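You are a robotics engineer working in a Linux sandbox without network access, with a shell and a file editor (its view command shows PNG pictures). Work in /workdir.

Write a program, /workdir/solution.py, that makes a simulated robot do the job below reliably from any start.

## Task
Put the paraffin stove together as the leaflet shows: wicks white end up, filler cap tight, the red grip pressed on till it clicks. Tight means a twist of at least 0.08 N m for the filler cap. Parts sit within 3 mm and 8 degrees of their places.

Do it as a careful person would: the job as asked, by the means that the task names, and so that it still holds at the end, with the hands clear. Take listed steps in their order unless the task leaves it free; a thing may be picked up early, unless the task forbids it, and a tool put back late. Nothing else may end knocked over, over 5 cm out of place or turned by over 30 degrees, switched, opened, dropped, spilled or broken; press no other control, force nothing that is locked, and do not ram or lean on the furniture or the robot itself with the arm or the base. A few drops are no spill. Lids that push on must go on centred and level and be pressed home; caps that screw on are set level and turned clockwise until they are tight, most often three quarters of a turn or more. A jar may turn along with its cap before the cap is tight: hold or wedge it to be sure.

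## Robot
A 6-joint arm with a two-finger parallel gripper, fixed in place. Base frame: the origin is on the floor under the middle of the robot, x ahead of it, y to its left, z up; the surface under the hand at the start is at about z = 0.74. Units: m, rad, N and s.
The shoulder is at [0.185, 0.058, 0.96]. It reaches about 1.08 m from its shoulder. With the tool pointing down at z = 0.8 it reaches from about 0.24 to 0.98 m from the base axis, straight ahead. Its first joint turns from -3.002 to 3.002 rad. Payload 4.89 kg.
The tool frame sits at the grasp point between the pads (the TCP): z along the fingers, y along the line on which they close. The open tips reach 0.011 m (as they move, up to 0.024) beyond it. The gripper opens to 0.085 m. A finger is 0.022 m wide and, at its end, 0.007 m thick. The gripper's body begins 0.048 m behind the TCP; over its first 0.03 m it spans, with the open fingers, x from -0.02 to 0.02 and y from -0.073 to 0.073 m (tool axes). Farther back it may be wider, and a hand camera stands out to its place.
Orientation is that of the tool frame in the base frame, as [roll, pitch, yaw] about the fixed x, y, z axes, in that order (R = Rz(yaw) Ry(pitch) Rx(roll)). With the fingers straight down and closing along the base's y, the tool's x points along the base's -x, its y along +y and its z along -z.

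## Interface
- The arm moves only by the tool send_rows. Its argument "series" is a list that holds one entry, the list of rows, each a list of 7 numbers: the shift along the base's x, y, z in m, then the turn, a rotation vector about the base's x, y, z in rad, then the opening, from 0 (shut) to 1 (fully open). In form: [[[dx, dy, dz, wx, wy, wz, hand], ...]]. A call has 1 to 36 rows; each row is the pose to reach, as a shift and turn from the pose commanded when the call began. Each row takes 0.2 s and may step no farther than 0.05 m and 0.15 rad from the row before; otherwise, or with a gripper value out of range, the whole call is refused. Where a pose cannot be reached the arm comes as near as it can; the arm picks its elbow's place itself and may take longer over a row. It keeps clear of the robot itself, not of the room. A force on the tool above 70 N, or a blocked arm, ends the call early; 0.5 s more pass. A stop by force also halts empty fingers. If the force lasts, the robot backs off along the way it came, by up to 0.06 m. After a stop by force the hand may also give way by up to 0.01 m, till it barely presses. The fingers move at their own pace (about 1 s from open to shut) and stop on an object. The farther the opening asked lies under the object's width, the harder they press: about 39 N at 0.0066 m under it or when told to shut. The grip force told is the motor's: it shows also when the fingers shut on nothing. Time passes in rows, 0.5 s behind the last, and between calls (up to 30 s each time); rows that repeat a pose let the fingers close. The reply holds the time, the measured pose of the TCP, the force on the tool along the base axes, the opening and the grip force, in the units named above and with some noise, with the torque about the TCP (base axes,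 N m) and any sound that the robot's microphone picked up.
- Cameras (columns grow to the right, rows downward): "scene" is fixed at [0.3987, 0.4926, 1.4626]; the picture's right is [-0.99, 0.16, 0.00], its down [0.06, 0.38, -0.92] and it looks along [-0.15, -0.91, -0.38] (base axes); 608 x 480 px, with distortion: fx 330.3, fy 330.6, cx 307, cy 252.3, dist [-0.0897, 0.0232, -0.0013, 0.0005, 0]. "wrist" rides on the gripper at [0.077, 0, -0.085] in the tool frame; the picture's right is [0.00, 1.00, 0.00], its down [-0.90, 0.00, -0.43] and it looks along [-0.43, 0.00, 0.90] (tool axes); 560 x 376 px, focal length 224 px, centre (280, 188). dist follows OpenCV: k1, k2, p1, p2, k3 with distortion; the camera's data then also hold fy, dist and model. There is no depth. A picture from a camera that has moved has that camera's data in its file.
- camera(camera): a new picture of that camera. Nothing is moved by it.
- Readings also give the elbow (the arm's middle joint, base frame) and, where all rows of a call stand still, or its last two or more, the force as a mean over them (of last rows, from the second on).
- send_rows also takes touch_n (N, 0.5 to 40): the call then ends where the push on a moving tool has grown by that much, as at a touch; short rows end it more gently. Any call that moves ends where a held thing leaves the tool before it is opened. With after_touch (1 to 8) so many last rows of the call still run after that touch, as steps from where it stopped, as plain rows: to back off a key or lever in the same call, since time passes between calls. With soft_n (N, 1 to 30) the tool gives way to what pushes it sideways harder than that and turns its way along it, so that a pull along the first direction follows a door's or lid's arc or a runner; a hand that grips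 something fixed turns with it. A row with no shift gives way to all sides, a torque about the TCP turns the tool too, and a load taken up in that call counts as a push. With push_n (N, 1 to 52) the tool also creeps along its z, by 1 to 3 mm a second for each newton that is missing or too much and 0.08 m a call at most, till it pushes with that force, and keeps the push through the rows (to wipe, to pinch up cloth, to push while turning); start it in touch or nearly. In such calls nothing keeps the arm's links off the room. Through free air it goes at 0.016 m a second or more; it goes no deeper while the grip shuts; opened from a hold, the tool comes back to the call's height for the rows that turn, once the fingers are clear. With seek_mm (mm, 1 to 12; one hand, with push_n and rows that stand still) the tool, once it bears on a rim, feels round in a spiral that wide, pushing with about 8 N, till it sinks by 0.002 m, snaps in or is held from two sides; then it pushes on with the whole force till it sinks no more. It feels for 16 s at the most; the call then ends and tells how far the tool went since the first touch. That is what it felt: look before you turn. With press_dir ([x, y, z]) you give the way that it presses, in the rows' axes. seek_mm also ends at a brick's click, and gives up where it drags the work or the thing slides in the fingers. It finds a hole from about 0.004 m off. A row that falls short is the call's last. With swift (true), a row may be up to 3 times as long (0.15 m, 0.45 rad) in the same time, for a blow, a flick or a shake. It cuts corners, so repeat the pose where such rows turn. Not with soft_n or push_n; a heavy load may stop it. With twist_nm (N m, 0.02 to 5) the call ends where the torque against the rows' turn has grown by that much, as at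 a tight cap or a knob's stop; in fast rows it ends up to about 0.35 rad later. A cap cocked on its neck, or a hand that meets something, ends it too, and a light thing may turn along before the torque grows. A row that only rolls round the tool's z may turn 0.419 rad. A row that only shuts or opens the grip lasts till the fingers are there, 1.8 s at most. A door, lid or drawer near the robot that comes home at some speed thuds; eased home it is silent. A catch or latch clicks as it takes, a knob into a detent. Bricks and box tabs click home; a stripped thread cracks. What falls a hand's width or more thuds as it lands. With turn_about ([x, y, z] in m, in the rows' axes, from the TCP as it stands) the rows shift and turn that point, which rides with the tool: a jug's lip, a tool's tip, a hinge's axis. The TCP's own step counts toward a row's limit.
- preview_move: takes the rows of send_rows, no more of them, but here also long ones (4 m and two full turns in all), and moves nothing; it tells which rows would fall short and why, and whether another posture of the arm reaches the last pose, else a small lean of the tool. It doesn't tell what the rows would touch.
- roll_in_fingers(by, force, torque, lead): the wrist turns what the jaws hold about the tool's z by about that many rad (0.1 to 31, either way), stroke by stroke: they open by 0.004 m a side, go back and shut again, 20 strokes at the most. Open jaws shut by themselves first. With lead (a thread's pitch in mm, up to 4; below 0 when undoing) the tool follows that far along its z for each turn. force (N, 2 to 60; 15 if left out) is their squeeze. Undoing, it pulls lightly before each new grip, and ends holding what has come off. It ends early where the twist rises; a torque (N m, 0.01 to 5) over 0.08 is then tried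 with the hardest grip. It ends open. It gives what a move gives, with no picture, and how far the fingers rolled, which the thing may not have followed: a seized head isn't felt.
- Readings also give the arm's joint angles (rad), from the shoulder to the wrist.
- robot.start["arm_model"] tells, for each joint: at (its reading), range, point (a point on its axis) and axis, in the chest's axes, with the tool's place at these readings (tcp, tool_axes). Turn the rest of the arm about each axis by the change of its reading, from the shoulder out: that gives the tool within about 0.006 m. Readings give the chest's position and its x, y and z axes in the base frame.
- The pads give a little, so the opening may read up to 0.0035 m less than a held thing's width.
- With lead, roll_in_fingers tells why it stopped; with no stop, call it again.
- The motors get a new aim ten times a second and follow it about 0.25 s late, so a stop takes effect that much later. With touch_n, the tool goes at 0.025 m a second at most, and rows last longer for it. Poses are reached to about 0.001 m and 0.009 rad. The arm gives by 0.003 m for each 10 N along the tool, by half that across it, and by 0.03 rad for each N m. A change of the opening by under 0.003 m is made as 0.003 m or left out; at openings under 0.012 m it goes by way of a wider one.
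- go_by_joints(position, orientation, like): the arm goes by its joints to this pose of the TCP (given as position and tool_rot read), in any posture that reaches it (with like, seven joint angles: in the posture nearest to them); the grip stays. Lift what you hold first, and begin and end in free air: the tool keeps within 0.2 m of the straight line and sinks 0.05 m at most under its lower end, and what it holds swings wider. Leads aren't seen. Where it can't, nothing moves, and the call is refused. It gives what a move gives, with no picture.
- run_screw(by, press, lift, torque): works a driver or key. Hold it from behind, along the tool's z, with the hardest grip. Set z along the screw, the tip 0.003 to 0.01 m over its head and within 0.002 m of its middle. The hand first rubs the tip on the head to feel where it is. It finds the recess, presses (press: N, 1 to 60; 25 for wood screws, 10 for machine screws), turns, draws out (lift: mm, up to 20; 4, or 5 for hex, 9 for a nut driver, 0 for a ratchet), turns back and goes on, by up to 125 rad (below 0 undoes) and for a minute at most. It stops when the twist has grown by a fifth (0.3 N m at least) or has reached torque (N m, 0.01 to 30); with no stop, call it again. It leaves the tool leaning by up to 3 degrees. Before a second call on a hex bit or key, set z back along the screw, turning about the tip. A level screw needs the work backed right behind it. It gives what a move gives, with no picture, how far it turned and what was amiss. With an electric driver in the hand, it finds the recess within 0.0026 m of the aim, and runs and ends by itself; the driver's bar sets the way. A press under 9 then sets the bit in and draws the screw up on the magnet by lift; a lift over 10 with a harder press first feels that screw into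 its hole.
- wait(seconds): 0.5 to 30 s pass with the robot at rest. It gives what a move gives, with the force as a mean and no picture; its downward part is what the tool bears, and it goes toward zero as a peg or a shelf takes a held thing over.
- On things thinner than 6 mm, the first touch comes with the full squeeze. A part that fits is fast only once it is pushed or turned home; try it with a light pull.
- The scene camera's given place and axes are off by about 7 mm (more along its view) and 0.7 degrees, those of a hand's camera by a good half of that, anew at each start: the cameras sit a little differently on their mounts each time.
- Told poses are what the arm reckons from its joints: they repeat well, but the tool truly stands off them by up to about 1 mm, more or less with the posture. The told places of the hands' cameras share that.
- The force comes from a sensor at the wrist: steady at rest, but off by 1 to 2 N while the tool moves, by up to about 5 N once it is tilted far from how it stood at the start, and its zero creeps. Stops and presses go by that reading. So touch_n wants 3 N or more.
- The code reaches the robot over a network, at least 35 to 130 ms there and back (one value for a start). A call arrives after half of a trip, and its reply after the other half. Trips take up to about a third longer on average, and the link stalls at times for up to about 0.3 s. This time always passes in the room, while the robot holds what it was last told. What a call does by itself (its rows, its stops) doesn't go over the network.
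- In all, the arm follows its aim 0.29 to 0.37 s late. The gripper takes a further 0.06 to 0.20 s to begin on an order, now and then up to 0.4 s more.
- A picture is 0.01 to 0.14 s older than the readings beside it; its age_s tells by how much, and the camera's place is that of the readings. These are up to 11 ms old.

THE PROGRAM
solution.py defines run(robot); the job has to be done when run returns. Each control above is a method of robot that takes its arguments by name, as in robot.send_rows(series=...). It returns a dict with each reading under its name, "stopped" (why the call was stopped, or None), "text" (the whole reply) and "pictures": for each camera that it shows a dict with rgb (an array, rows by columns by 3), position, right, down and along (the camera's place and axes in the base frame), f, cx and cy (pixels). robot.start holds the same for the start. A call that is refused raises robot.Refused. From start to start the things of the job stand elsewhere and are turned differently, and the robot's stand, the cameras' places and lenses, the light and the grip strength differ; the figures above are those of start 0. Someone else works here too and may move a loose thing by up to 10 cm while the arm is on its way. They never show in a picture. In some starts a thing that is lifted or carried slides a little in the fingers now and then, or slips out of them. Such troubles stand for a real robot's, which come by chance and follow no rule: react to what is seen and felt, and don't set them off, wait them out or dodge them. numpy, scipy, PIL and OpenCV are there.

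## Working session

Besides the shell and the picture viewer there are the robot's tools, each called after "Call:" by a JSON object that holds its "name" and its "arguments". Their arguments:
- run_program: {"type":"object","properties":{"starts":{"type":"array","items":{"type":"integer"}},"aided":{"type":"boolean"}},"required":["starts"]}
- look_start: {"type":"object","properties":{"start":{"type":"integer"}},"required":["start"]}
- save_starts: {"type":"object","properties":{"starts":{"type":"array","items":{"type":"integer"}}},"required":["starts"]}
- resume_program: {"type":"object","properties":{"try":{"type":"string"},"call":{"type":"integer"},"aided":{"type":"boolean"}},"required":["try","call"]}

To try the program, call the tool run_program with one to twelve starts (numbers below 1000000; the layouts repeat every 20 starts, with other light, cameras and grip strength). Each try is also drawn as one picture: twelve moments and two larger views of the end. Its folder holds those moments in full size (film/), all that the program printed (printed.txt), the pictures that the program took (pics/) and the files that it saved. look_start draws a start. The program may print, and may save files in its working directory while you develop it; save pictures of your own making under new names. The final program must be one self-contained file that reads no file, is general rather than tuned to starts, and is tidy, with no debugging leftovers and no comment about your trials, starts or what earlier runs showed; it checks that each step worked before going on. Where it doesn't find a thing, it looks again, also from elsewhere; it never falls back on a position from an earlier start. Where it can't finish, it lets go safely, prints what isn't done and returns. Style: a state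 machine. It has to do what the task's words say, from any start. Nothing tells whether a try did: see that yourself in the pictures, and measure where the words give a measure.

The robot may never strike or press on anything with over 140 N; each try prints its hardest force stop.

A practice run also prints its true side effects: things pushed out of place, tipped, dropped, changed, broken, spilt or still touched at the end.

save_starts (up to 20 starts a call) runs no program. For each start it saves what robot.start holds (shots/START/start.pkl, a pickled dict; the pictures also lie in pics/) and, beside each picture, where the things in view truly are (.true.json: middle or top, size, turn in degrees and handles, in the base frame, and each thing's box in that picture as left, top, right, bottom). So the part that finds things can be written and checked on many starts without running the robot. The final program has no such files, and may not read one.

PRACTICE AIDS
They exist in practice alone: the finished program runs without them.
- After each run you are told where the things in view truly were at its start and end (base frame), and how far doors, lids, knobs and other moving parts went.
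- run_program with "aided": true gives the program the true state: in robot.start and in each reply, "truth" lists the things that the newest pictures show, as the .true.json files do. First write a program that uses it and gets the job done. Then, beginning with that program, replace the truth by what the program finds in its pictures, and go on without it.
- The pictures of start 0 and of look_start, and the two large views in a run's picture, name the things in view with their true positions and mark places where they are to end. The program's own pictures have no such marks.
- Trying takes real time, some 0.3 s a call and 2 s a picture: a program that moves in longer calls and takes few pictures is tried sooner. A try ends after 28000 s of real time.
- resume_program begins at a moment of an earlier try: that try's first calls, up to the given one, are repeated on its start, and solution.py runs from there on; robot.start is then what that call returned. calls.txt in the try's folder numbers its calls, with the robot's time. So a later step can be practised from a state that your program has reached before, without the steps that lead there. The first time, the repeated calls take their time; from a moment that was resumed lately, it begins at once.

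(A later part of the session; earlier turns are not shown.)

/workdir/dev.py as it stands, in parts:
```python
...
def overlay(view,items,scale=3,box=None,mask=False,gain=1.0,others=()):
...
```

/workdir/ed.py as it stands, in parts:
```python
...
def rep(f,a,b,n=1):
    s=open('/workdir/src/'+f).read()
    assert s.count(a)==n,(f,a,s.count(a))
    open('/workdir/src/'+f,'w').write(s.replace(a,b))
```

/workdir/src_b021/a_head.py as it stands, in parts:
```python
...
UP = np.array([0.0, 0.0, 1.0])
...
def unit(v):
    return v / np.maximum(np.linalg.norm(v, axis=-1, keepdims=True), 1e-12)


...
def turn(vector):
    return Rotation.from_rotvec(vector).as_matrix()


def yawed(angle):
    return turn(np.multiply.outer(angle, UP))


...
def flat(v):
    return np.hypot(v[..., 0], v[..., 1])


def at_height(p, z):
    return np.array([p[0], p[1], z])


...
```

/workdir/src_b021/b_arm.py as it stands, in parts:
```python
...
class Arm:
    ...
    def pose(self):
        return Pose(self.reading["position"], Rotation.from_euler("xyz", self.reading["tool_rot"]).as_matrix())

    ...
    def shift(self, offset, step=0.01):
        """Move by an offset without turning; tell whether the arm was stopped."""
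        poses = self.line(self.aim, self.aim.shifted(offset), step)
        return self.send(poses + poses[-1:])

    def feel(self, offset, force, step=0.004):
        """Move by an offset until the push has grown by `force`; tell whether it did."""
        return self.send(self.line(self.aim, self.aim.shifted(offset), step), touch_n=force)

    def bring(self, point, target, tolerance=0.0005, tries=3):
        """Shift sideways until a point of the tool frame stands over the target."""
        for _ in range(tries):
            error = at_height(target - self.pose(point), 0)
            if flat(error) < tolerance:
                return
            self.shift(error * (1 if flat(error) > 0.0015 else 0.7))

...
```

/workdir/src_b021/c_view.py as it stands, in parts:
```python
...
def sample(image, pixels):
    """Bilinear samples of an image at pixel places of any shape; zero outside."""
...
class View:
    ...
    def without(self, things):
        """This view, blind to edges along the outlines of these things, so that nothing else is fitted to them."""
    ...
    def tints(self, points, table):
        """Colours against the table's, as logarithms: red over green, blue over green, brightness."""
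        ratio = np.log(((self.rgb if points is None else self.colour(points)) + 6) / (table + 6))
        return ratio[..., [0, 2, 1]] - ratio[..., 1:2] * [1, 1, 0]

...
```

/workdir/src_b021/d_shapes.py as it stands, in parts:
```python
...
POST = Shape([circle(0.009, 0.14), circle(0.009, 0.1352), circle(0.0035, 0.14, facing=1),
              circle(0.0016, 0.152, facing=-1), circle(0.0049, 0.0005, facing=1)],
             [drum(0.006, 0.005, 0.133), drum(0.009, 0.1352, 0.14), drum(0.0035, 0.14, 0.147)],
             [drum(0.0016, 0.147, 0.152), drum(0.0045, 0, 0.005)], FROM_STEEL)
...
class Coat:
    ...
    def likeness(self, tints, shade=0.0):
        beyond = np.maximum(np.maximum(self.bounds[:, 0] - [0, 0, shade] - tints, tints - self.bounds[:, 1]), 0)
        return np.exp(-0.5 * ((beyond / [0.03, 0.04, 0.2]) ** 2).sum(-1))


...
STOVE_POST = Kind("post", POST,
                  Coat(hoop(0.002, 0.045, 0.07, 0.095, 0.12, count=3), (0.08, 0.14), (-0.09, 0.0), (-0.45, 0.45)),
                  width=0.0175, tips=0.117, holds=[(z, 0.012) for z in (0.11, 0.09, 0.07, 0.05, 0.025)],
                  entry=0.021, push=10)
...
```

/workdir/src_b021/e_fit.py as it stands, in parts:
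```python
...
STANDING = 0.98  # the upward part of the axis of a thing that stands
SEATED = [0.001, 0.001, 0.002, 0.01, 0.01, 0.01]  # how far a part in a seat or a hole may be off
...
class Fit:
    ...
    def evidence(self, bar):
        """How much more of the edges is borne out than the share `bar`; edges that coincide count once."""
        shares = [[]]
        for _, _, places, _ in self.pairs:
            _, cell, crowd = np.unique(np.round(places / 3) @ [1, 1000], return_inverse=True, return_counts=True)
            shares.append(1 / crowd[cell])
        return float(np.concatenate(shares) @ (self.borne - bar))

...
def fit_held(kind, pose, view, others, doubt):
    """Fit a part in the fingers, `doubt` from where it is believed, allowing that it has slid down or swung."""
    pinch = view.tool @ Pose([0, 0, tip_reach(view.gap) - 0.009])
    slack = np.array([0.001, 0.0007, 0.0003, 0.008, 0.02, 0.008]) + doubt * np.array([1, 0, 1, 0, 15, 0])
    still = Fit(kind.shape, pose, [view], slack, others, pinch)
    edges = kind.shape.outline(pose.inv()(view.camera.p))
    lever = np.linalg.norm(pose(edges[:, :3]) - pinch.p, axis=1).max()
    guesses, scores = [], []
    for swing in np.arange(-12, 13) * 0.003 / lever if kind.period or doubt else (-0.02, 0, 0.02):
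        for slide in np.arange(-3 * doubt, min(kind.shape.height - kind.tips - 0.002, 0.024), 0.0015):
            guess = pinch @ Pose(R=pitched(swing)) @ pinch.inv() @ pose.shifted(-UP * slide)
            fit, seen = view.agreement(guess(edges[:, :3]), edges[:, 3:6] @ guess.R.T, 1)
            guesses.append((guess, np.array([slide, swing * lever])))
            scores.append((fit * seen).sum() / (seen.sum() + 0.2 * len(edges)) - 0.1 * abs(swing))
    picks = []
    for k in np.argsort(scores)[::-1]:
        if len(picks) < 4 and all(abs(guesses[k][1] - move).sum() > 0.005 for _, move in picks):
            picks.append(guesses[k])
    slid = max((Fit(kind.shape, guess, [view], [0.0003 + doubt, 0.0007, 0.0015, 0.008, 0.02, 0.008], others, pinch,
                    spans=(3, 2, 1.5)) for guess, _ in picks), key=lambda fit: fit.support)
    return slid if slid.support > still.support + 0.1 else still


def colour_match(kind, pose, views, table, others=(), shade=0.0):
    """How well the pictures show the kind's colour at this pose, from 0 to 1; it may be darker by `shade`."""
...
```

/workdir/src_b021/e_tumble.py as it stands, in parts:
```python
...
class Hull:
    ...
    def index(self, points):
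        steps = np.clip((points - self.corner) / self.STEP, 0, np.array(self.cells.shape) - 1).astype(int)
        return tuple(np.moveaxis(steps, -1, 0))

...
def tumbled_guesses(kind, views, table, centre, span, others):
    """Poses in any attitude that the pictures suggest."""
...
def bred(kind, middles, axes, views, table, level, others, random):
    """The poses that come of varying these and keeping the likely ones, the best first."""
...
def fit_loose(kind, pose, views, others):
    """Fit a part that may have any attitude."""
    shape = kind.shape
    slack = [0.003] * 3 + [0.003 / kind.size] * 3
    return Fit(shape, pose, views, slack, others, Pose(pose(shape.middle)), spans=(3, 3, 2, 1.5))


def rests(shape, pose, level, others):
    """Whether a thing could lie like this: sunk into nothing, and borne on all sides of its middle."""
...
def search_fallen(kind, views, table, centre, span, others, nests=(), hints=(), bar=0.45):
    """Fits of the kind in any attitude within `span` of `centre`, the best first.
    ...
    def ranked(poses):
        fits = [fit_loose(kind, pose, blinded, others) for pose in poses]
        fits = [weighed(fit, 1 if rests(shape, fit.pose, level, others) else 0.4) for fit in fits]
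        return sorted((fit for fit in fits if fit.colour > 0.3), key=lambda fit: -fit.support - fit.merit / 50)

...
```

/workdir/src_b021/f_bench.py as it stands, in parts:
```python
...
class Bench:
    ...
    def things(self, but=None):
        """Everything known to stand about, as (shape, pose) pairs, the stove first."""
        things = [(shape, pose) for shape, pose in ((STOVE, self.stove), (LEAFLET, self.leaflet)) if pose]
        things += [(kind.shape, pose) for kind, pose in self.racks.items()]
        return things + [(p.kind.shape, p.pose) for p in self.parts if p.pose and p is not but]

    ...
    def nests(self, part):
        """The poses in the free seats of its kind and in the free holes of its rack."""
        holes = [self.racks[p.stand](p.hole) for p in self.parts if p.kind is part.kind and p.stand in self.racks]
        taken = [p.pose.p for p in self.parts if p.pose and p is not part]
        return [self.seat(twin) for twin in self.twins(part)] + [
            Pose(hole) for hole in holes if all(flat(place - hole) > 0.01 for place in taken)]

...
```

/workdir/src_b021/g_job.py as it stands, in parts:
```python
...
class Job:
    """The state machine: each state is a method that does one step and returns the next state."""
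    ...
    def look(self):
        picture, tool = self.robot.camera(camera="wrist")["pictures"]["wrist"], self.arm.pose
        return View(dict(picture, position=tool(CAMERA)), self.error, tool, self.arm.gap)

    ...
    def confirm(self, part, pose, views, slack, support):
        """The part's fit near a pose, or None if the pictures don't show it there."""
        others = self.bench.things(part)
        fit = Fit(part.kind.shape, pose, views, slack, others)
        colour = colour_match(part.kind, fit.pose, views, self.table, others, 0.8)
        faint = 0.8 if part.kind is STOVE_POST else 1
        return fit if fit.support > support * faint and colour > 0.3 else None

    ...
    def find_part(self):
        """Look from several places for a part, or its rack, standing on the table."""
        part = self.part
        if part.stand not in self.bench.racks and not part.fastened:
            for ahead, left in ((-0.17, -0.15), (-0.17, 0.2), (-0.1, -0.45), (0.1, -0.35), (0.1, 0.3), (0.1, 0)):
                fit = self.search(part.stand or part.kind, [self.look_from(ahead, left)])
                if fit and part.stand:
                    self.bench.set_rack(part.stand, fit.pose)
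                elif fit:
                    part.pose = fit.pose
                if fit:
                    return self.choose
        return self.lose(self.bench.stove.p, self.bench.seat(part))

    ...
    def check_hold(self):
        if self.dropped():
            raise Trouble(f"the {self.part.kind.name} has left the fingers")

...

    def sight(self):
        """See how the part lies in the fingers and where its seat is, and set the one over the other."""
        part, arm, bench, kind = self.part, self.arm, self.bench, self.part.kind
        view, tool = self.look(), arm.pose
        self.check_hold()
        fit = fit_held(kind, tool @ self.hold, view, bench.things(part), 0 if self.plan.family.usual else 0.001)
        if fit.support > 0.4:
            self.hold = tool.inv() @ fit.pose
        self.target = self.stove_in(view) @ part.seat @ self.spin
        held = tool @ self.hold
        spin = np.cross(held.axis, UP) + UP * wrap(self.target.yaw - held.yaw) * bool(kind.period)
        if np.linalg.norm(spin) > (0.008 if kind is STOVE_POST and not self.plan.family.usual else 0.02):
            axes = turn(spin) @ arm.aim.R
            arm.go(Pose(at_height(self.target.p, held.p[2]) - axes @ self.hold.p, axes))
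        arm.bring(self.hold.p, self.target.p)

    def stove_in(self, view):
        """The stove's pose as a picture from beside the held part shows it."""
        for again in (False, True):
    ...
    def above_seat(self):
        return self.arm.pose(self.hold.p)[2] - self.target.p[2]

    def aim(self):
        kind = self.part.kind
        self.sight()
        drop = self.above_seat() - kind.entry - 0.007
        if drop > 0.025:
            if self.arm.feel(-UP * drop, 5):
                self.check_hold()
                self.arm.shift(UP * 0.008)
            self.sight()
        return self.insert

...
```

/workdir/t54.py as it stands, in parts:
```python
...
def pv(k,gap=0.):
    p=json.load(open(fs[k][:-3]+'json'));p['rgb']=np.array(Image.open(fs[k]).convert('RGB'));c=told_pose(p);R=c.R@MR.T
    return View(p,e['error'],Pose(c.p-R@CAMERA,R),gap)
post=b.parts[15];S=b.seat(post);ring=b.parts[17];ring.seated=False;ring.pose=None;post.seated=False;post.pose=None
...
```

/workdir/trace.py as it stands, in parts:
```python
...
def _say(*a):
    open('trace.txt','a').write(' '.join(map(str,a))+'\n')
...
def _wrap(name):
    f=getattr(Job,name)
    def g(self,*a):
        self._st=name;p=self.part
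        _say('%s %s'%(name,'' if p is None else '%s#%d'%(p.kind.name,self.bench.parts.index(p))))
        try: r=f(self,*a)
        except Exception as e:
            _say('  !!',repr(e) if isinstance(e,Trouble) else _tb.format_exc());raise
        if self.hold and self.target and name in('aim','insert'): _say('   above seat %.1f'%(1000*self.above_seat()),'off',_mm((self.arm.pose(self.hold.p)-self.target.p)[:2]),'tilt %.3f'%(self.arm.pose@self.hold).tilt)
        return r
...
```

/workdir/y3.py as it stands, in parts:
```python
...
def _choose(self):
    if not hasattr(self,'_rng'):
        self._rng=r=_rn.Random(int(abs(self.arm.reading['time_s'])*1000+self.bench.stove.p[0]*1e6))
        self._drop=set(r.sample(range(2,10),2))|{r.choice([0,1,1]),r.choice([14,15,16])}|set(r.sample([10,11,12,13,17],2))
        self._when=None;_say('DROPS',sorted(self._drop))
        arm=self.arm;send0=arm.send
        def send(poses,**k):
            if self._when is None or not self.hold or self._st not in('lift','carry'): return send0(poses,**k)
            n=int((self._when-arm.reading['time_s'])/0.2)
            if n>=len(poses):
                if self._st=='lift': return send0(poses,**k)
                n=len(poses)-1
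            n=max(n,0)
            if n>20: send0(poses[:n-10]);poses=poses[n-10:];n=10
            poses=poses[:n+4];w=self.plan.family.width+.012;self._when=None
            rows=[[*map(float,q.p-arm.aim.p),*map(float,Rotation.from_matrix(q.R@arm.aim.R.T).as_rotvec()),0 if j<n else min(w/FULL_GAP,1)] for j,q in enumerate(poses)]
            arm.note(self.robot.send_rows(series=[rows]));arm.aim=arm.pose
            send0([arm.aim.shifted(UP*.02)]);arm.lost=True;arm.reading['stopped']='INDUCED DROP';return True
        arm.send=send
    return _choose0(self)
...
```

```bash
cd /workdir && python3 t54.py; cat src/e_tumble.py
```

```text
seat [ 0.6166 -0.5193  0.7948] stove fit 0.784799164717202
0.35 344 [-18.8  15.9   0.7] tilt 0.058 col 1.0 False
0.35 370 [-23.    3.8   0.2] tilt 0.044 col 1.0 True
0.33 356 [-1.4 15.8 -1.9] tilt 0.020 col 1.0 True
[(0.71, 1, array([ 0.031, -0.061,  0.236])), (0.62, 1, array([ 0.047, -0.125,  0.137])), (0.55, 0, array([ 0.081, -0.221,  0.117]))]
83 tool [ 16.3 -14.  238.3] slant 60.0
84 tool [ 16.3 -13.7 104.6] slant 60.0
85 tool [ 15.2 -12.9 105. ] slant 53.9
check 0.5549294597673228 78


# ---------------------------------------------------------------- finding a part that has fallen

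class Hull:
    """The free places above the table that show a coat's colour in nearly all the views."""

    STEP = 0.004

    def __init__(self, coat, views, table, centre, span, others):
        self.corner = centre - [span, span, 0]
        self.cells = np.zeros((int(2 * span / self.STEP),) * 2 + (70,), bool)
        maps = [coat.likeness(view.tints(None, table)).astype(np.float32) for view in views]
        layer, found = self.corner + self.STEP * (np.argwhere(~self.cells[..., :1]) + 0.5), []
        for rise in self.STEP * np.arange(self.cells.shape[2]):
            places = layer + UP * rise
            pixels = [view.project(places) for view in views]
            seen = np.array([sample(view.free, at) for view, at in zip(views, pixels)])
            votes = (seen * [sample(like, at) for like, at in zip(maps, pixels)]).sum(0)
            against = seen.sum(0) - votes
            keep = (against < 0.3 * len(views) + 0.5) & (votes > np.maximum(1.2 * against, 1.2))
            keep[keep] = gaps(places[keep], centre[2], others) > 0
            found.append((places[keep], votes[keep]))
        self.places, self.votes = map(np.concatenate, zip(*found))
        self.cells[self.index(self.places)] = True
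        self.cells = binary_dilation(self.cells)

    def index(self, points):
        steps = np.clip((points - self.corner) / self.STEP, 0, np.array(self.cells.shape) - 1).astype(int)
        return tuple(np.moveaxis(steps, -1, 0))

    def share(self, points):
        return self.cells[self.index(points)].mean(-1)


def rarity(points):
    """Weights that keep a large crowd of points from drowning a small one."""
    _, cell, crowd = np.unique(np.round(points / 0.02) @ [1, 1e3, 1e6], return_inverse=True, return_counts=True)
    return crowd[cell] ** -0.7


def in_batches(function, *arrays, size=2000):
    """The function over long arrays, a stretch at a time, to spare memory."""
    return np.concatenate([function(*(array[k:k + size] for array in arrays))
                           for k in range(0, max(len(arrays[0]), 1), size)])


def draw(random, weights, count):
    return random.choice(len(weights), count, p=weights / weights.sum())


def rough_merit(kind, middles, axes, views, table, blur):
    """How well edges and colour bear out each of many poses."""
    shape, across = kind.shape, axes.transpose(0, 2, 1)
    edges, axis = shape.edges[::1 + len(shape.edges) // (30 if len(shape.walls) else 80)], axes[:, None, :, 2]

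    def placed(points):
        return middles[:, None] + (points - shape.middle) @ across

    fits, counts, colours = 0, 0, 0
    for view in views:
        points, tangents = [placed(edges[:, :3])], [edges[:, 3:6] @ across]
        for _, _, radius, _, foot, top in shape.walls[:1]:
            spine = placed(np.linspace(foot, top, 4 + int((top - foot) / 0.01))[1:-1, None] * UP)
            side = np.cross(axis, view.camera.p - spine)
            near = np.minimum(radius / (np.linalg.norm(side, axis=2, keepdims=True) + 1e-6), 1)
            for sign in (-1, 1):
                points.append(spine + radius * (near * np.cross(unit(side), axis)
                                                + sign * np.sqrt(1 - near ** 2) * unit(side)))
                tangents.append(np.broadcast_to(axis, spine.shape))
        fit, seen = view.agreement(np.hstack(points), np.hstack(tangents), blur)
        fits, counts = fits + (fit * seen).mean(1), counts + seen.mean(1)
        colours += seen.mean(1) * np.array([coat.likeness(view.tints(placed(coat.points), table)).mean(1)
                                            for coat in kind.coats])
    colours /= counts + 0.01
    colours[1:] = np.maximum(colours[1:], 0.7 * (axes[:, 2, 2] > STANDING))
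    return (fits / (counts + 1) + 0.03 * blur) * colours.prod(0)


def gaps(points, level, others):
    """How far each point is from the table and from all the things."""
    every = points.reshape(-1, 3)
    gap = every[:, 2] - level
    for shape, pose in others:
        local = pose.inv()(every)
        near = (flat(local) < shape.radius + 0.07) & (local[:, 2] < shape.height + 0.07)
        gap[near] = np.minimum(gap[near], in_batches(shape.distance, local[near], size=10000))
    return gap.reshape(points.shape[:-1])


def coloured_guesses(kind, hulls, random, count=40000):
    """Middles and axes of random poses that put the kind's colours where the views show them."""
    shape, found = kind.shape, []
    weights = rarity(hulls[0].places) * hulls[0].votes ** 2
    tilts = np.where(random.random(count) < 0.6, random.choice([0, 0.5, 0.5, 1], count) * np.pi,
                     np.arccos(random.uniform(-1, 1, count)))
    spins = random.uniform(0, TAU, (2, count))
    axes = Rotation.from_euler("ZYZ", np.stack([spins[0], tilts, spins[1]], 1)).as_matrix()
    skins = [(coat.points - shape.middle) @ axes.transpose(0, 2, 1) for coat in kind.coats]
    depth = (axes[:, 2] @ (shape.cloud[::1 + len(shape.cloud) // 60] - shape.middle).T).min(1)
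    for k in range(24):
        middles = hulls[0].places[draw(random, weights, count)] - skins[0][:, k % skins[0].shape[1]]
        keep = middles[:, 2] + depth > hulls[0].corner[2] - 0.006
        for hull, skin in zip(hulls, skins):
            tested = keep & ((hull is hulls[0]) | (axes[:, 2, 2] < STANDING))
            keep[tested] = hull.share(middles[tested, None] + skin[tested]) > 0.6
        found.append((middles[keep], axes[keep]))
    middles, axes = map(np.concatenate, zip(*found))
    keep = np.unique(draw(random, rarity(middles), count)) if len(middles) else []
    return middles[keep], axes[keep]


def tumbled_guesses(kind, views, table, centre, span, others):
    """Poses in any attitude that the pictures suggest."""
    random = np.random.default_rng(len(views))
    hulls = [Hull(coat, views, table, centre, span, others) for coat in kind.coats]
    if not len(hulls[0].places):
        return []
    middles, axes = coloured_guesses(kind, hulls, random)
    standing = axes[:, 2, 2] > STANDING
    return [pose for group, count in ((standing, 8), (~standing, 70 if kind.rod else 22))
            for pose in bred(kind, middles[group], axes[group], views, table, centre[2], others, random)[:count]]


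def bred(kind, middles, axes, views, table, level, others, random):
    """The poses that come of varying these and keeping the likely ones, the best first."""
    shape = kind.shape
    cloud = shape.cloud[::1 + len(shape.cloud) // 60] - shape.middle
    for blur, spread in ((4, 0.006), (3, 0.005), (3, 0.004), (2, 0.003), (2, 0.002), (1, 0.0015), (1, 0.001), (1, 0)):
        above = (middles[:, 2:] + axes[:, 2] @ cloud.T).min(1) > level - 0.003 - spread
        if not above.any():
            return []
        middles, axes = middles[above], axes[above]
        order = np.argsort(-in_batches(lambda *poses: rough_merit(kind, *poses, views, table, blur), middles, axes))
        niches = np.hstack([np.round(middles / 0.015), np.round(axes[:, :, 2] * 1.2)])[order]
        order = order[np.sort(np.unique(niches, axis=0, return_index=True)[1])][:1500]
        room = gaps(middles[order, None] + cloud @ axes[order].transpose(0, 2, 1), level, others)
        order = order[((room < -0.003 - spread).mean(1) < 0.1) & (room.min(1) < 0.012 + 2 * spread)][:200]
        middles, axes = middles[order], axes[order]
        if spread and len(order):
            steps = random.normal(size=(len(order), 25, 6)) * spread * random.uniform(0.3, 1.3, (len(order), 25, 1))
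            steps[:, 0] = 0
            middles = (middles[:, None] + steps[..., :3]).reshape(-1, 3)
            axes = turn(steps[..., 3:].reshape(-1, 3) / kind.size) @ np.repeat(axes, 25, 0)
    return [Pose(middle - axis @ shape.middle, axis) for middle, axis in zip(middles, axes)]


def fit_loose(kind, pose, views, others):
    """Fit a part that may have any attitude."""
    shape = kind.shape
    slack = [0.003] * 3 + [0.003 / kind.size] * 3
    return Fit(shape, pose, views, slack, others, Pose(pose(shape.middle)), spans=(3, 3, 2, 1.5))


def rests(shape, pose, level, others):
    """Whether a thing could lie like this: sunk into nothing, and borne on all sides of its middle."""
    points = pose(shape.cloud)
    gap = gaps(points, level, others)
    touching = points[gap < np.where(points[:, 2] - level < 0.004, 0.003, 0.006)] - pose(shape.middle)
    ways = radial(np.arange(12) * TAU / 12)
    return gap.min() > -0.006 and (touching @ ways.T).max(0, initial=-1).min() > -0.005


def rivals(kind, pose, level):
    """Poses that are easily mistaken for this one: slid along a rod, standing or lying, and each end for end."""
    shape = kind.shape
    if kind.rod:
        poses = [pose @ Pose(UP * slide * shape.height) for slide in np.linspace(-0.18, 0.18, 11)]
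    else:
        foot = pose(shape.middle) - shape.middle
        poses = [pose, Pose(foot, yawed(pose.yaw)), Pose(at_height(foot, level), yawed(pose.yaw))]
        if shape.height > 0.9 * shape.radius:
            poses += [Pose(at_height(foot, level + shape.radius) - axes @ shape.middle, axes)
                      for axes in yawed(np.arange(8) * np.pi / 8) @ pitched(np.pi / 2)]
    return poses + [pose @ shape.flip for pose in poses]


def search_fallen(kind, views, table, centre, span, others, nests=(), hints=(), bar=0.45):
    """Fits of the kind in any attitude within `span` of `centre`, the best first.

    `nests` are poses in holes that it may have dropped into, and `hints` further poses to try.
    """
    shape, level, blinded = kind.shape, centre[2], [view.without(others) for view in views]

    def weighed(fit, weight):
        fit.colour = colour_match(kind, fit.pose, views, table, others, 0.3)
        fit.merit = fit.evidence(bar) * fit.colour * weight
        return fit

    def ranked(poses):
        fits = [fit_loose(kind, pose, blinded, others) for pose in poses]
        fits = [weighed(fit, 1 if rests(shape, fit.pose, level, others) else 0.4) for fit in fits]
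        return sorted((fit for fit in fits if fit.colour > 0.3), key=lambda fit: -fit.support - fit.merit / 50)

    fits = ranked([*tumbled_guesses(kind, blinded, table, centre, span, others), *hints])
    fits += ranked([rival for fit in apart(fits, 0.3 * shape.height)[:3] for rival in rivals(kind, fit.pose, level)])
    fits += [weighed(Fit(shape, pose, views, SEATED, others, spans=(3, 2, 1.5)), 2) for pose in nests]
    return apart(sorted((fit for fit in fits if fit.colour > 0.3 and fit.merit > 0), key=lambda fit: -fit.merit), 0.03)


def apart(fits, distance):
    """The fits without those that lie near an earlier one."""
    kept = []
    for fit in fits:
        middle = fit.shape.middle
        if all(np.linalg.norm(fit.pose(middle) - other.pose(middle)) > distance for other in kept):
            kept.append(fit)
    return kept


def bore_shown(pose, views, others):
    """How clearly the pictures show the bore of a cap at this pose; below zero where they should and don't."""
    points, score = pose(CAP_BORE[:, :3]), 0.0
    for view in views:
        if unit(pose.p - view.camera.p) @ pose.axis > 0.2:
            fit, _ = view.agreement(points, CAP_BORE[:, 3:6] @ pose.R.T, 0)
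            score += (fit - 0.3)[unhidden(points, view, others)].sum()
    return score


def settled(kind, pose, level):
    """The pose set exactly upright, if it stands nearly so on the table; a tube with its upper end as its top."""
    if kind.tube and pose.tilt > np.pi / 2:
        pose = pose @ kind.shape.flip
    if pose.tilt < 0.03 + 0.0015 / kind.size and abs(pose.p[2] - level) < 0.003:
        return Pose(at_height(pose(kind.shape.middle), level), yawed(pose.yaw))
    return pose
```

```bash
cd /workdir && cat mp.py && python3 - <<'EOF'
import glob,cv2,numpy as np
d='/workdir/runs/022_start105';fs=sorted(glob.glob(d+'/pics/*_wrist.png'),key=lambda f:int(f.split('/')[-1].split('_')[0]))
X=[]
for k in (86,121,122,123,124,125):
    im=cv2.imread(fs[k])[:300,70:490].copy();cv2.putText(im,str(k),(4,18),0,.6,(0,0,255),2);X.append(im)
cv2.imwrite('/workdir/v/a.png',np.vstack([np.hstack(X[:3]),np.hstack(X[3:])]))
EOF
```

```text
import sys,glob,cv2,numpy as np
d='runs/'+sys.argv[1];fs=sorted(glob.glob(d+'/pics/*_wrist.png'),key=lambda f:int(f.split('/')[-1].split('_')[0]));X=[]
for k in map(int,sys.argv[2].split(',')):
    im=cv2.resize(cv2.imread(fs[k]),(448,301),interpolation=cv2.INTER_AREA);cv2.putText(im,str(k),(4,18),0,.6,(0,0,255),2);X.append(im)
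X+=[X[0]*0]*(-len(X)%3);cv2.imwrite('v/a.png',np.vstack([np.hstack(X[i:i+3]) for i in range(0,len(X),3)]))
```

View /workdir/v/a.png

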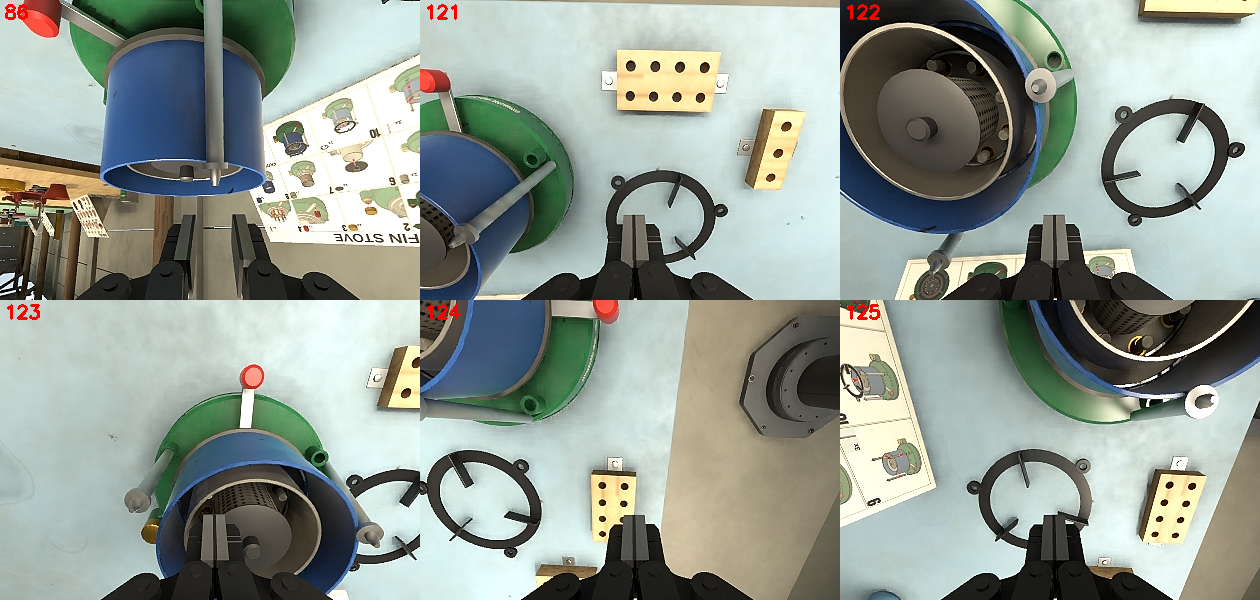

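```bash
cd /workdir && cat > t60.py <<'EOF'
__name__='x';exec(open('/workdir/t54.py').read())
V=[pv(k) for k in range(121,126)];others=b.things();bl=[v.without(others) for v in V]
t=time.time();rnd=np.random.default_rng(0)
n=4000
foot=S.p+np.c_[rnd.uniform(-.04,.04,(n,2)),np.zeros(n)];axes=turn(np.c_[rnd.normal(size=(n,2))*.15,np.zeros(n)])
mid=foot+axes@POST.middle
def rm(kind,middles,axes,views,table,blur): pass
P=bred(STOVE_POST,mid,axes,bl,table,b.level,others,rnd)[:12];print(time.time()-t,len(P))
F=[fit_loose(STOVE_POST,p,bl,others) for p in P]
for f in sorted(F,key=lambda f:-f.support)[:6]: print('%.2f'%f.support,f.count,(b.stove.R.T@(f.pose.p-S.p)*1000).round(1),'tilt %.3f'%f.pose.tilt,'col',colour_match(STOVE_POST,f.pose,V,table,others,.3),rests(POST,f.pose,b.level,others),f.evidence(.55))
T=max(F,key=lambda f:f.support).pose
print([ (c.likeness(v.tints(T(c.points),table)).mean().round(2)) for c in STOVE_POST.coats for v in V])
cv2.imwrite('v/a.png',np.hstack([overlay(v,[(POST,T)],2,400,others=others) for v in V[:3]]))
EOF
python3 t60.py; grep -n "POST\b\|STOVE_POST\|STEEL" src/d_shapes.py; sed -n '/^class Coat/,/^class Kind/p' src/d_shapes.py
```

```text
3.371263027191162 12
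0.40 392 [-14.4 -13.8  15.3] tilt 0.155 col 1.0 True -47.217906500853516
0.38 364 [-14.4  -7.5   8.9] tilt 0.138 col 1.0 True -53.03066829615421
0.38 373 [ -8.2 -16.2  -8.1] tilt 0.154 col 1.0 False -52.62306278694656
0.34 372 [-14.5  -4.4  -0.1] tilt 0.062 col 1.0 True -63.96456343129752
0.33 335 [-23.    6.9  -1. ] tilt 0.046 col 1.0 True -57.4035469156149
0.32 355 [-5.4  7.2 20.2] tilt 0.083 col 1.0 True -71.45717146196196
[np.float64(0.49), np.float64(0.54), np.float64(0.38), np.float64(0.48), np.float64(0.19)]
10:FROM_STEEL = (-1.7, 1.35, 1.1)
159:POST = Shape([circle(0.009, 0.14), circle(0.009, 0.1352), circle(0.0035, 0.14, facing=1),
162:             [drum(0.0016, 0.147, 0.152), drum(0.0045, 0, 0.005)], FROM_STEEL)
243:STOVE_POST = Kind("post", POST,
class Coat:
    """Points within a thing, and the bounds of the colour that they show (see View.tints)."""

    def __init__(self, points, red, blue, bright):
        self.points, self.bounds = points, np.array([red, blue, bright])

    def likeness(self, tints, shade=0.0):
        beyond = np.maximum(np.maximum(self.bounds[:, 0] - [0, 0, shade] - tints, tints - self.bounds[:, 1]), 0)
        return np.exp(-0.5 * ((beyond / [0.03, 0.04, 0.2]) ** 2).sum(-1))


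class Kind:
```

View /workdir/v/a.png

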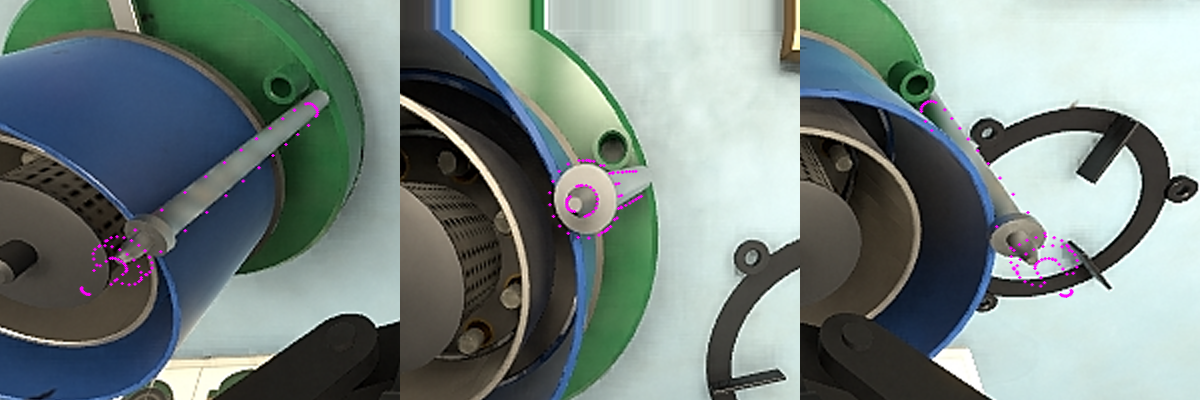

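```bash
cd /workdir && python3 - <<'EOF'
from ed import rep
rep('e_tumble.py','''    colours[1:] = np.maximum(colours[1:], 0.7 * (axes[:, 2, 2] > STANDING))
''','''    unsure = slice(0 if kind is STOVE_POST else 1, None)
    colours[unsure] = np.maximum(colours[unsure], 0.7 * (axes[:, 2, 2] > STANDING))
''')
EOF
cat > t60.py <<'EOF'
__name__='x';exec(open('/workdir/t54.py').read())
V=[pv(k) for k in range(121,126)];others=b.things();bl=[v.without(others) for v in V]
for seed in range(3):
    t=time.time();rnd=np.random.default_rng(seed)
    n=4000
    foot=S.p+np.c_[rnd.uniform(-.04,.04,(n,2)),np.zeros(n)];axes=turn(np.c_[rnd.normal(size=(n,2))*.12,np.zeros(n)])
    mid=foot+axes@POST.middle
    P=bred(STOVE_POST,mid,axes,bl,table,b.level,others,rnd)[:8];print(time.time()-t,len(P))
    F=search_fallen(STOVE_POST,V,table,at_height(S.p,b.level),.146,others,b.nests(post),[S,*P],.55)
    for f in F[:3]: print('%.2f'%f.support,f.count,(b.stove.R.T@(f.pose.p-S.p)*1000).round(1),'tilt %.3f'%f.pose.tilt,'col',f.colour,rests(POST,f.pose,b.level,others),f.merit)
T=F[0].pose
cv2.imwrite('v/a.png',np.hstack([overlay(v,[(POST,T)],2,400,others=others) for v in V[:3]]))
EOF
python3 t60.py; sed -n '155,163p;240,249p' src/d_shapes.py
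```

```text
3.2884318828582764 8
0.75 387 [-12.  -16.9   0.7] tilt 0.185 col 1.0 True 58.90987305503882
0.65 135 [-106.8   45.1  149.3] tilt 1.858 col 0.7152153976357242 True 5.5412808544954615
0.69 60 [-103.    42.2  199. ] tilt 2.139 col 0.7820054435468051 False 1.373179709532215
2.6715822219848633 8
0.73 383 [-15.1 -16.6   0.6] tilt 0.175 col 1.0 True 54.719366971883424
0.65 135 [-106.8   45.1  149.3] tilt 1.858 col 0.7152153976357242 True 5.5412808544954615
0.69 60 [-103.    42.2  199. ] tilt 2.139 col 0.7820054435468051 False 1.373179709532215
3.1681389808654785 8
0.76 384 [-11.9 -16.9   0.7] tilt 0.186 col 1.0 True 63.7904063454923
0.65 135 [-106.8   45.1  149.3] tilt 1.858 col 0.7152153976357242 True 5.5412808544954615
0.69 60 [-103.    42.2  199. ] tilt 2.139 col 0.7820054435468051 False 1.373179709532215
LARGE_SLEEVE = sleeve(0.0608, 0.08, 0.0028)
SHIELD = sleeve(0.0818, 0.0975, 0.002)
SPREADER = Shape([disc(0.0367, 0.006, 0.009), circle(0.0072, 0.025, facing=-1)], [drum(0.0075, 0.009, 0.025)],
                 [drum(0.0367, 0.006, 0.009), drum(0.028, 0, 0.006)])
POST = Shape([circle(0.009, 0.14), circle(0.009, 0.1352), circle(0.0035, 0.14, facing=1),
              circle(0.0016, 0.152, facing=-1), circle(0.0049, 0.0005, facing=1)],
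             [drum(0.006, 0.005, 0.133), drum(0.009, 0.1352, 0.14), drum(0.0035, 0.14, 0.147)],
             [drum(0.0016, 0.147, 0.152), drum(0.0045, 0, 0.005)], FROM_STEEL)
EYES = 0.103 * radial(THIRDS + np.pi)
             width=0.003, out=0.0594, tips=0.058, holds=[0.07], entry=0.006)
HEAT_SHIELD = Kind("heat shield", SHIELD, Coat(hoop(0.079, 0.03, 0.07), (-0.7, -0.12), (0.2, 0.7), (-1.8, 0.2)),
                   width=0.003, out=0.0808, tips=0.075, holds=[0.087], entry=0.006)
STOVE_POST = Kind("post", POST,
                  Coat(hoop(0.002, 0.045, 0.07, 0.095, 0.12, count=3), (0.08, 0.14), (-0.09, 0.0), (-0.45, 0.45)),
                  width=0.0175, tips=0.117, holds=[(z, 0.012) for z in (0.11, 0.09, 0.07, 0.05, 0.025)],
                  entry=0.021, push=10)
POT_RING = Kind("pot ring", RING, Coat(hoop(0.085, 0.002, 0.002), (0.04, 0.3), (-0.2, 0.02), (-2.5, -0.8)),
                period=TAU / 3, width=0.002, out=0.054, tips=0.004, holds=[0.013, (0.0035, 0.0214)],
                entry=0.012)
```

```bash
cd /workdir && python3 - <<'EOF'
from ed import rep
rep('e_tumble.py','''    unsure = slice(0 if kind is STOVE_POST else 1, None)
    colours[unsure] = np.maximum(colours[unsure], 0.7 * (axes[:, 2, 2] > STANDING))
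''','''    vague = slice(0 if kind is STOVE_POST else 1, None)  # the coats that tell little when the part stands
    colours[vague] = np.maximum(colours[vague], 0.7 * (axes[:, 2, 2] > STANDING))
''')
rep('e_tumble.py','''def bred(kind,''','''def leaning_guesses(kind, nests, views, table, level, others, count=4000):
    """Poses in which a post, which colour doesn't give away then, stands beside one of these holes."""
    random, poses = np.random.default_rng(len(views)), []
    for nest in nests if kind is STOVE_POST else ():
        feet = nest.p + random.uniform(-0.04, 0.04, (count, 3)) * [1, 1, 0]
        axes = turn(random.normal(0, 0.12, (count, 3)) * [1, 1, 0])
        poses += bred(kind, feet + axes @ kind.shape.middle, axes, views, table, level, others, random)[:6]
    return poses


def bred(kind,''')
rep('e_tumble.py','''    fits = ranked([*tumbled_guesses(kind, blinded, table, centre, span, others), *hints])
''','''    near = [nest for nest in nests if flat(nest.p - centre) < min(span, 0.1)]
    fits = ranked([*tumbled_guesses(kind, blinded, table, centre, span, others),
                   *leaning_guesses(kind, near, blinded, table, level, others), *hints])
''')
rep('e_fit.py','''slid.support > still.support + 0.1 else''','''slid.support > still.support + max(0.1, 3 / (still.count + 1)) else''')
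rep('g_job.py','''    def sight(self):
        """See how the part lies in the fingers and where its seat is, and set the one over the other."""
''','''    def sight(self, unsure=True):
        """See how the part lies in the fingers and where its seat is, and set the one over the other.

        While it is `unsure`, an unusual hold may be well off. Returns whether the part was made out.
        """
''')
rep('g_job.py','''        fit = fit_held(kind, tool @ self.hold, view, bench.things(part), 0 if self.plan.family.usual else 0.001)
''','''        doubt = 0.001 if unsure and not self.plan.family.usual else 0
        fit = fit_held(kind, tool @ self.hold, view, bench.things(part), doubt)
''')
rep('g_job.py','''        arm.bring(self.hold.p, self.target.p)

''','''        arm.bring(self.hold.p, self.target.p)
        return fit.support > 0.4

''')
rep('g_job.py','''        kind = self.part.kind
        self.sight()
        drop = self.above_seat() - kind.entry - 0.007
        if drop > 0.025:
            if self.arm.feel(-UP * drop, 5):
                self.check_hold()
                self.arm.shift(UP * 0.008)
            self.sight()
''','''        seen = self.sight()
        drop = self.above_seat() - self.part.kind.entry - 0.007
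        if drop > 0.025:
            touched = self.arm.feel(-UP * drop, 5)
            if touched:
                self.check_hold()
                self.arm.shift(UP * 0.008)
            self.sight(unsure=touched or not seen)
''')
rep('g_job.py','''        part = self.part
        fit = self.confirm(part, part.pose, [self.look()], SEATED, 0.55)
        if not fit''','''        """One picture will do to see the part in its seat, except for a rod that was held from the side."""
        part = self.part
        askew = part.kind.rod and not self.plan.family.usual
        fit = None if askew else self.confirm(part, part.pose, [self.look()], SEATED, 0.55)
        if not fit''')
EOF
cat > y4.py <<'EOF'

exec(open('/workdir/y3.py').read()) if 0 else None
EOF
python3 - <<'EOF'
s=open('/workdir/y3.py').read()
s=s.replace("set(r.sample(range(2,10),2))|{r.choice([0,1,1]),r.choice([14,15,16])}|set(r.sample([10,11,12,13,17],2))","set(r.sample(range(2,10),1))|set(r.sample([14,15,16],2));self._miss=r.choice([14,15,16])")
s+='''
_ins0=Job.insert
def _ins(self):
    if self.bench.parts.index(self.part)==self._miss:
        self._miss=None;arm=self.arm;out=unit(at_height(self.target.p-self.bench.stove.p,0))
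        off=yawed(self._rng.choice([-1,1])*1.45)@out*0.02;_say('INDUCED MISS')
        arm.bring(self.hold.p,self.target.p+off,0.0004);arm.feel(-UP*(self.above_seat()+.006),5,0.003)
        return self.release
    return _ins0(self)
_ins.__name__='insert';Job.insert=_ins
'''
open('/workdir/y4.py','w').write(s)
EOF
sed -i 's/^def g(self,\*a):/def g(self,*a):/' trace.py
./build.sh dev y4.py; cat > t61.py <<'EOF'
__name__='x';exec(open('/workdir/t54.py').read())
V=[pv(k) for k in range(121,126)];others=b.things();t=time.time()
F=search_fallen(STOVE_POST,V,table,at_height(S.p,b.level),.146,others,b.nests(post),[S],.55);print(time.time()-t)
for f in F[:3]: print('%.2f'%f.support,f.count,(b.stove.R.T@(f.pose.p-S.p)*1000).round(1),'tilt %.3f'%f.pose.tilt,'col',f.colour,rests(POST,f.pose,b.level,others),f.merit)
post.pose=F[0].pose
print([k for k in e])
EOF
python3 t61.py; grep -n "def feel" -A14 src/b_arm.py; cat sm.sh
```

```text
2163 solution.py
21.371463775634766
0.74 386 [-12.  -16.9   0.7] tilt 0.185 col 1.0 True 57.372367532196634
0.65 135 [-106.8   45.1  149.3] tilt 1.858 col 0.7152153976357242 True 5.5412808544954615
0.69 60 [-103.    42.2  199. ] tilt 2.139 col 0.7820054435468051 False 1.373179709532215
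['n', 'state', 'tool', 'gap', 'error', 'table', 'hold', 'part', 'stove', 'leaflet', 'racks', 'poses', 'seated', 't', 'picture', 'truth']
171:    def feel(self, offset, force, step=0.004):
172-        """Move by an offset until the push has grown by `force`; tell whether it did."""
173-        return self.send(self.line(self.aim, self.aim.shifted(offset), step), touch_n=force)
174-
175-    def bring(self, point, target, tolerance=0.0005, tries=3):
176-        """Shift sideways until a point of the tool frame stands over the target."""
177-        for _ in range(tries):
178-            error = at_height(target - self.pose(point), 0)
179-            if flat(error) < tolerance:
180-                return
181-            self.shift(error * (1 if flat(error) > 0.0015 else 0.7))
182-
183-    def set_gap(self, gap):
184-        self.opening = float(np.clip(gap, 0, FULL_GAP))
185-        self.send([self.aim])
#!/bin/bash
# short summary of the traces of a batch
for d in runs/$1_*; do echo "== $d"; grep -E '!!|SKIPPED|STOVE MOVED|PLACE|rescue|^hunt' $d/trace.txt | sed -E "s/ +/ /g; s/tcp.*//; s/!! Trouble\(.//; s/.\)$//; s/PLAN cost //; s/INDUCED DROP/DROP/; s/\[[-0-9. ]*\] tilt/t/;s/stopped in row [0-9]*: the held thing left.*/REALSLIP/" | uniq -c | sed -E 's/^ *1 +//; s/^ *([0-9]+) +/\1x /' | cut -c1-110 | tr '\n' '|'; echo; done
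```

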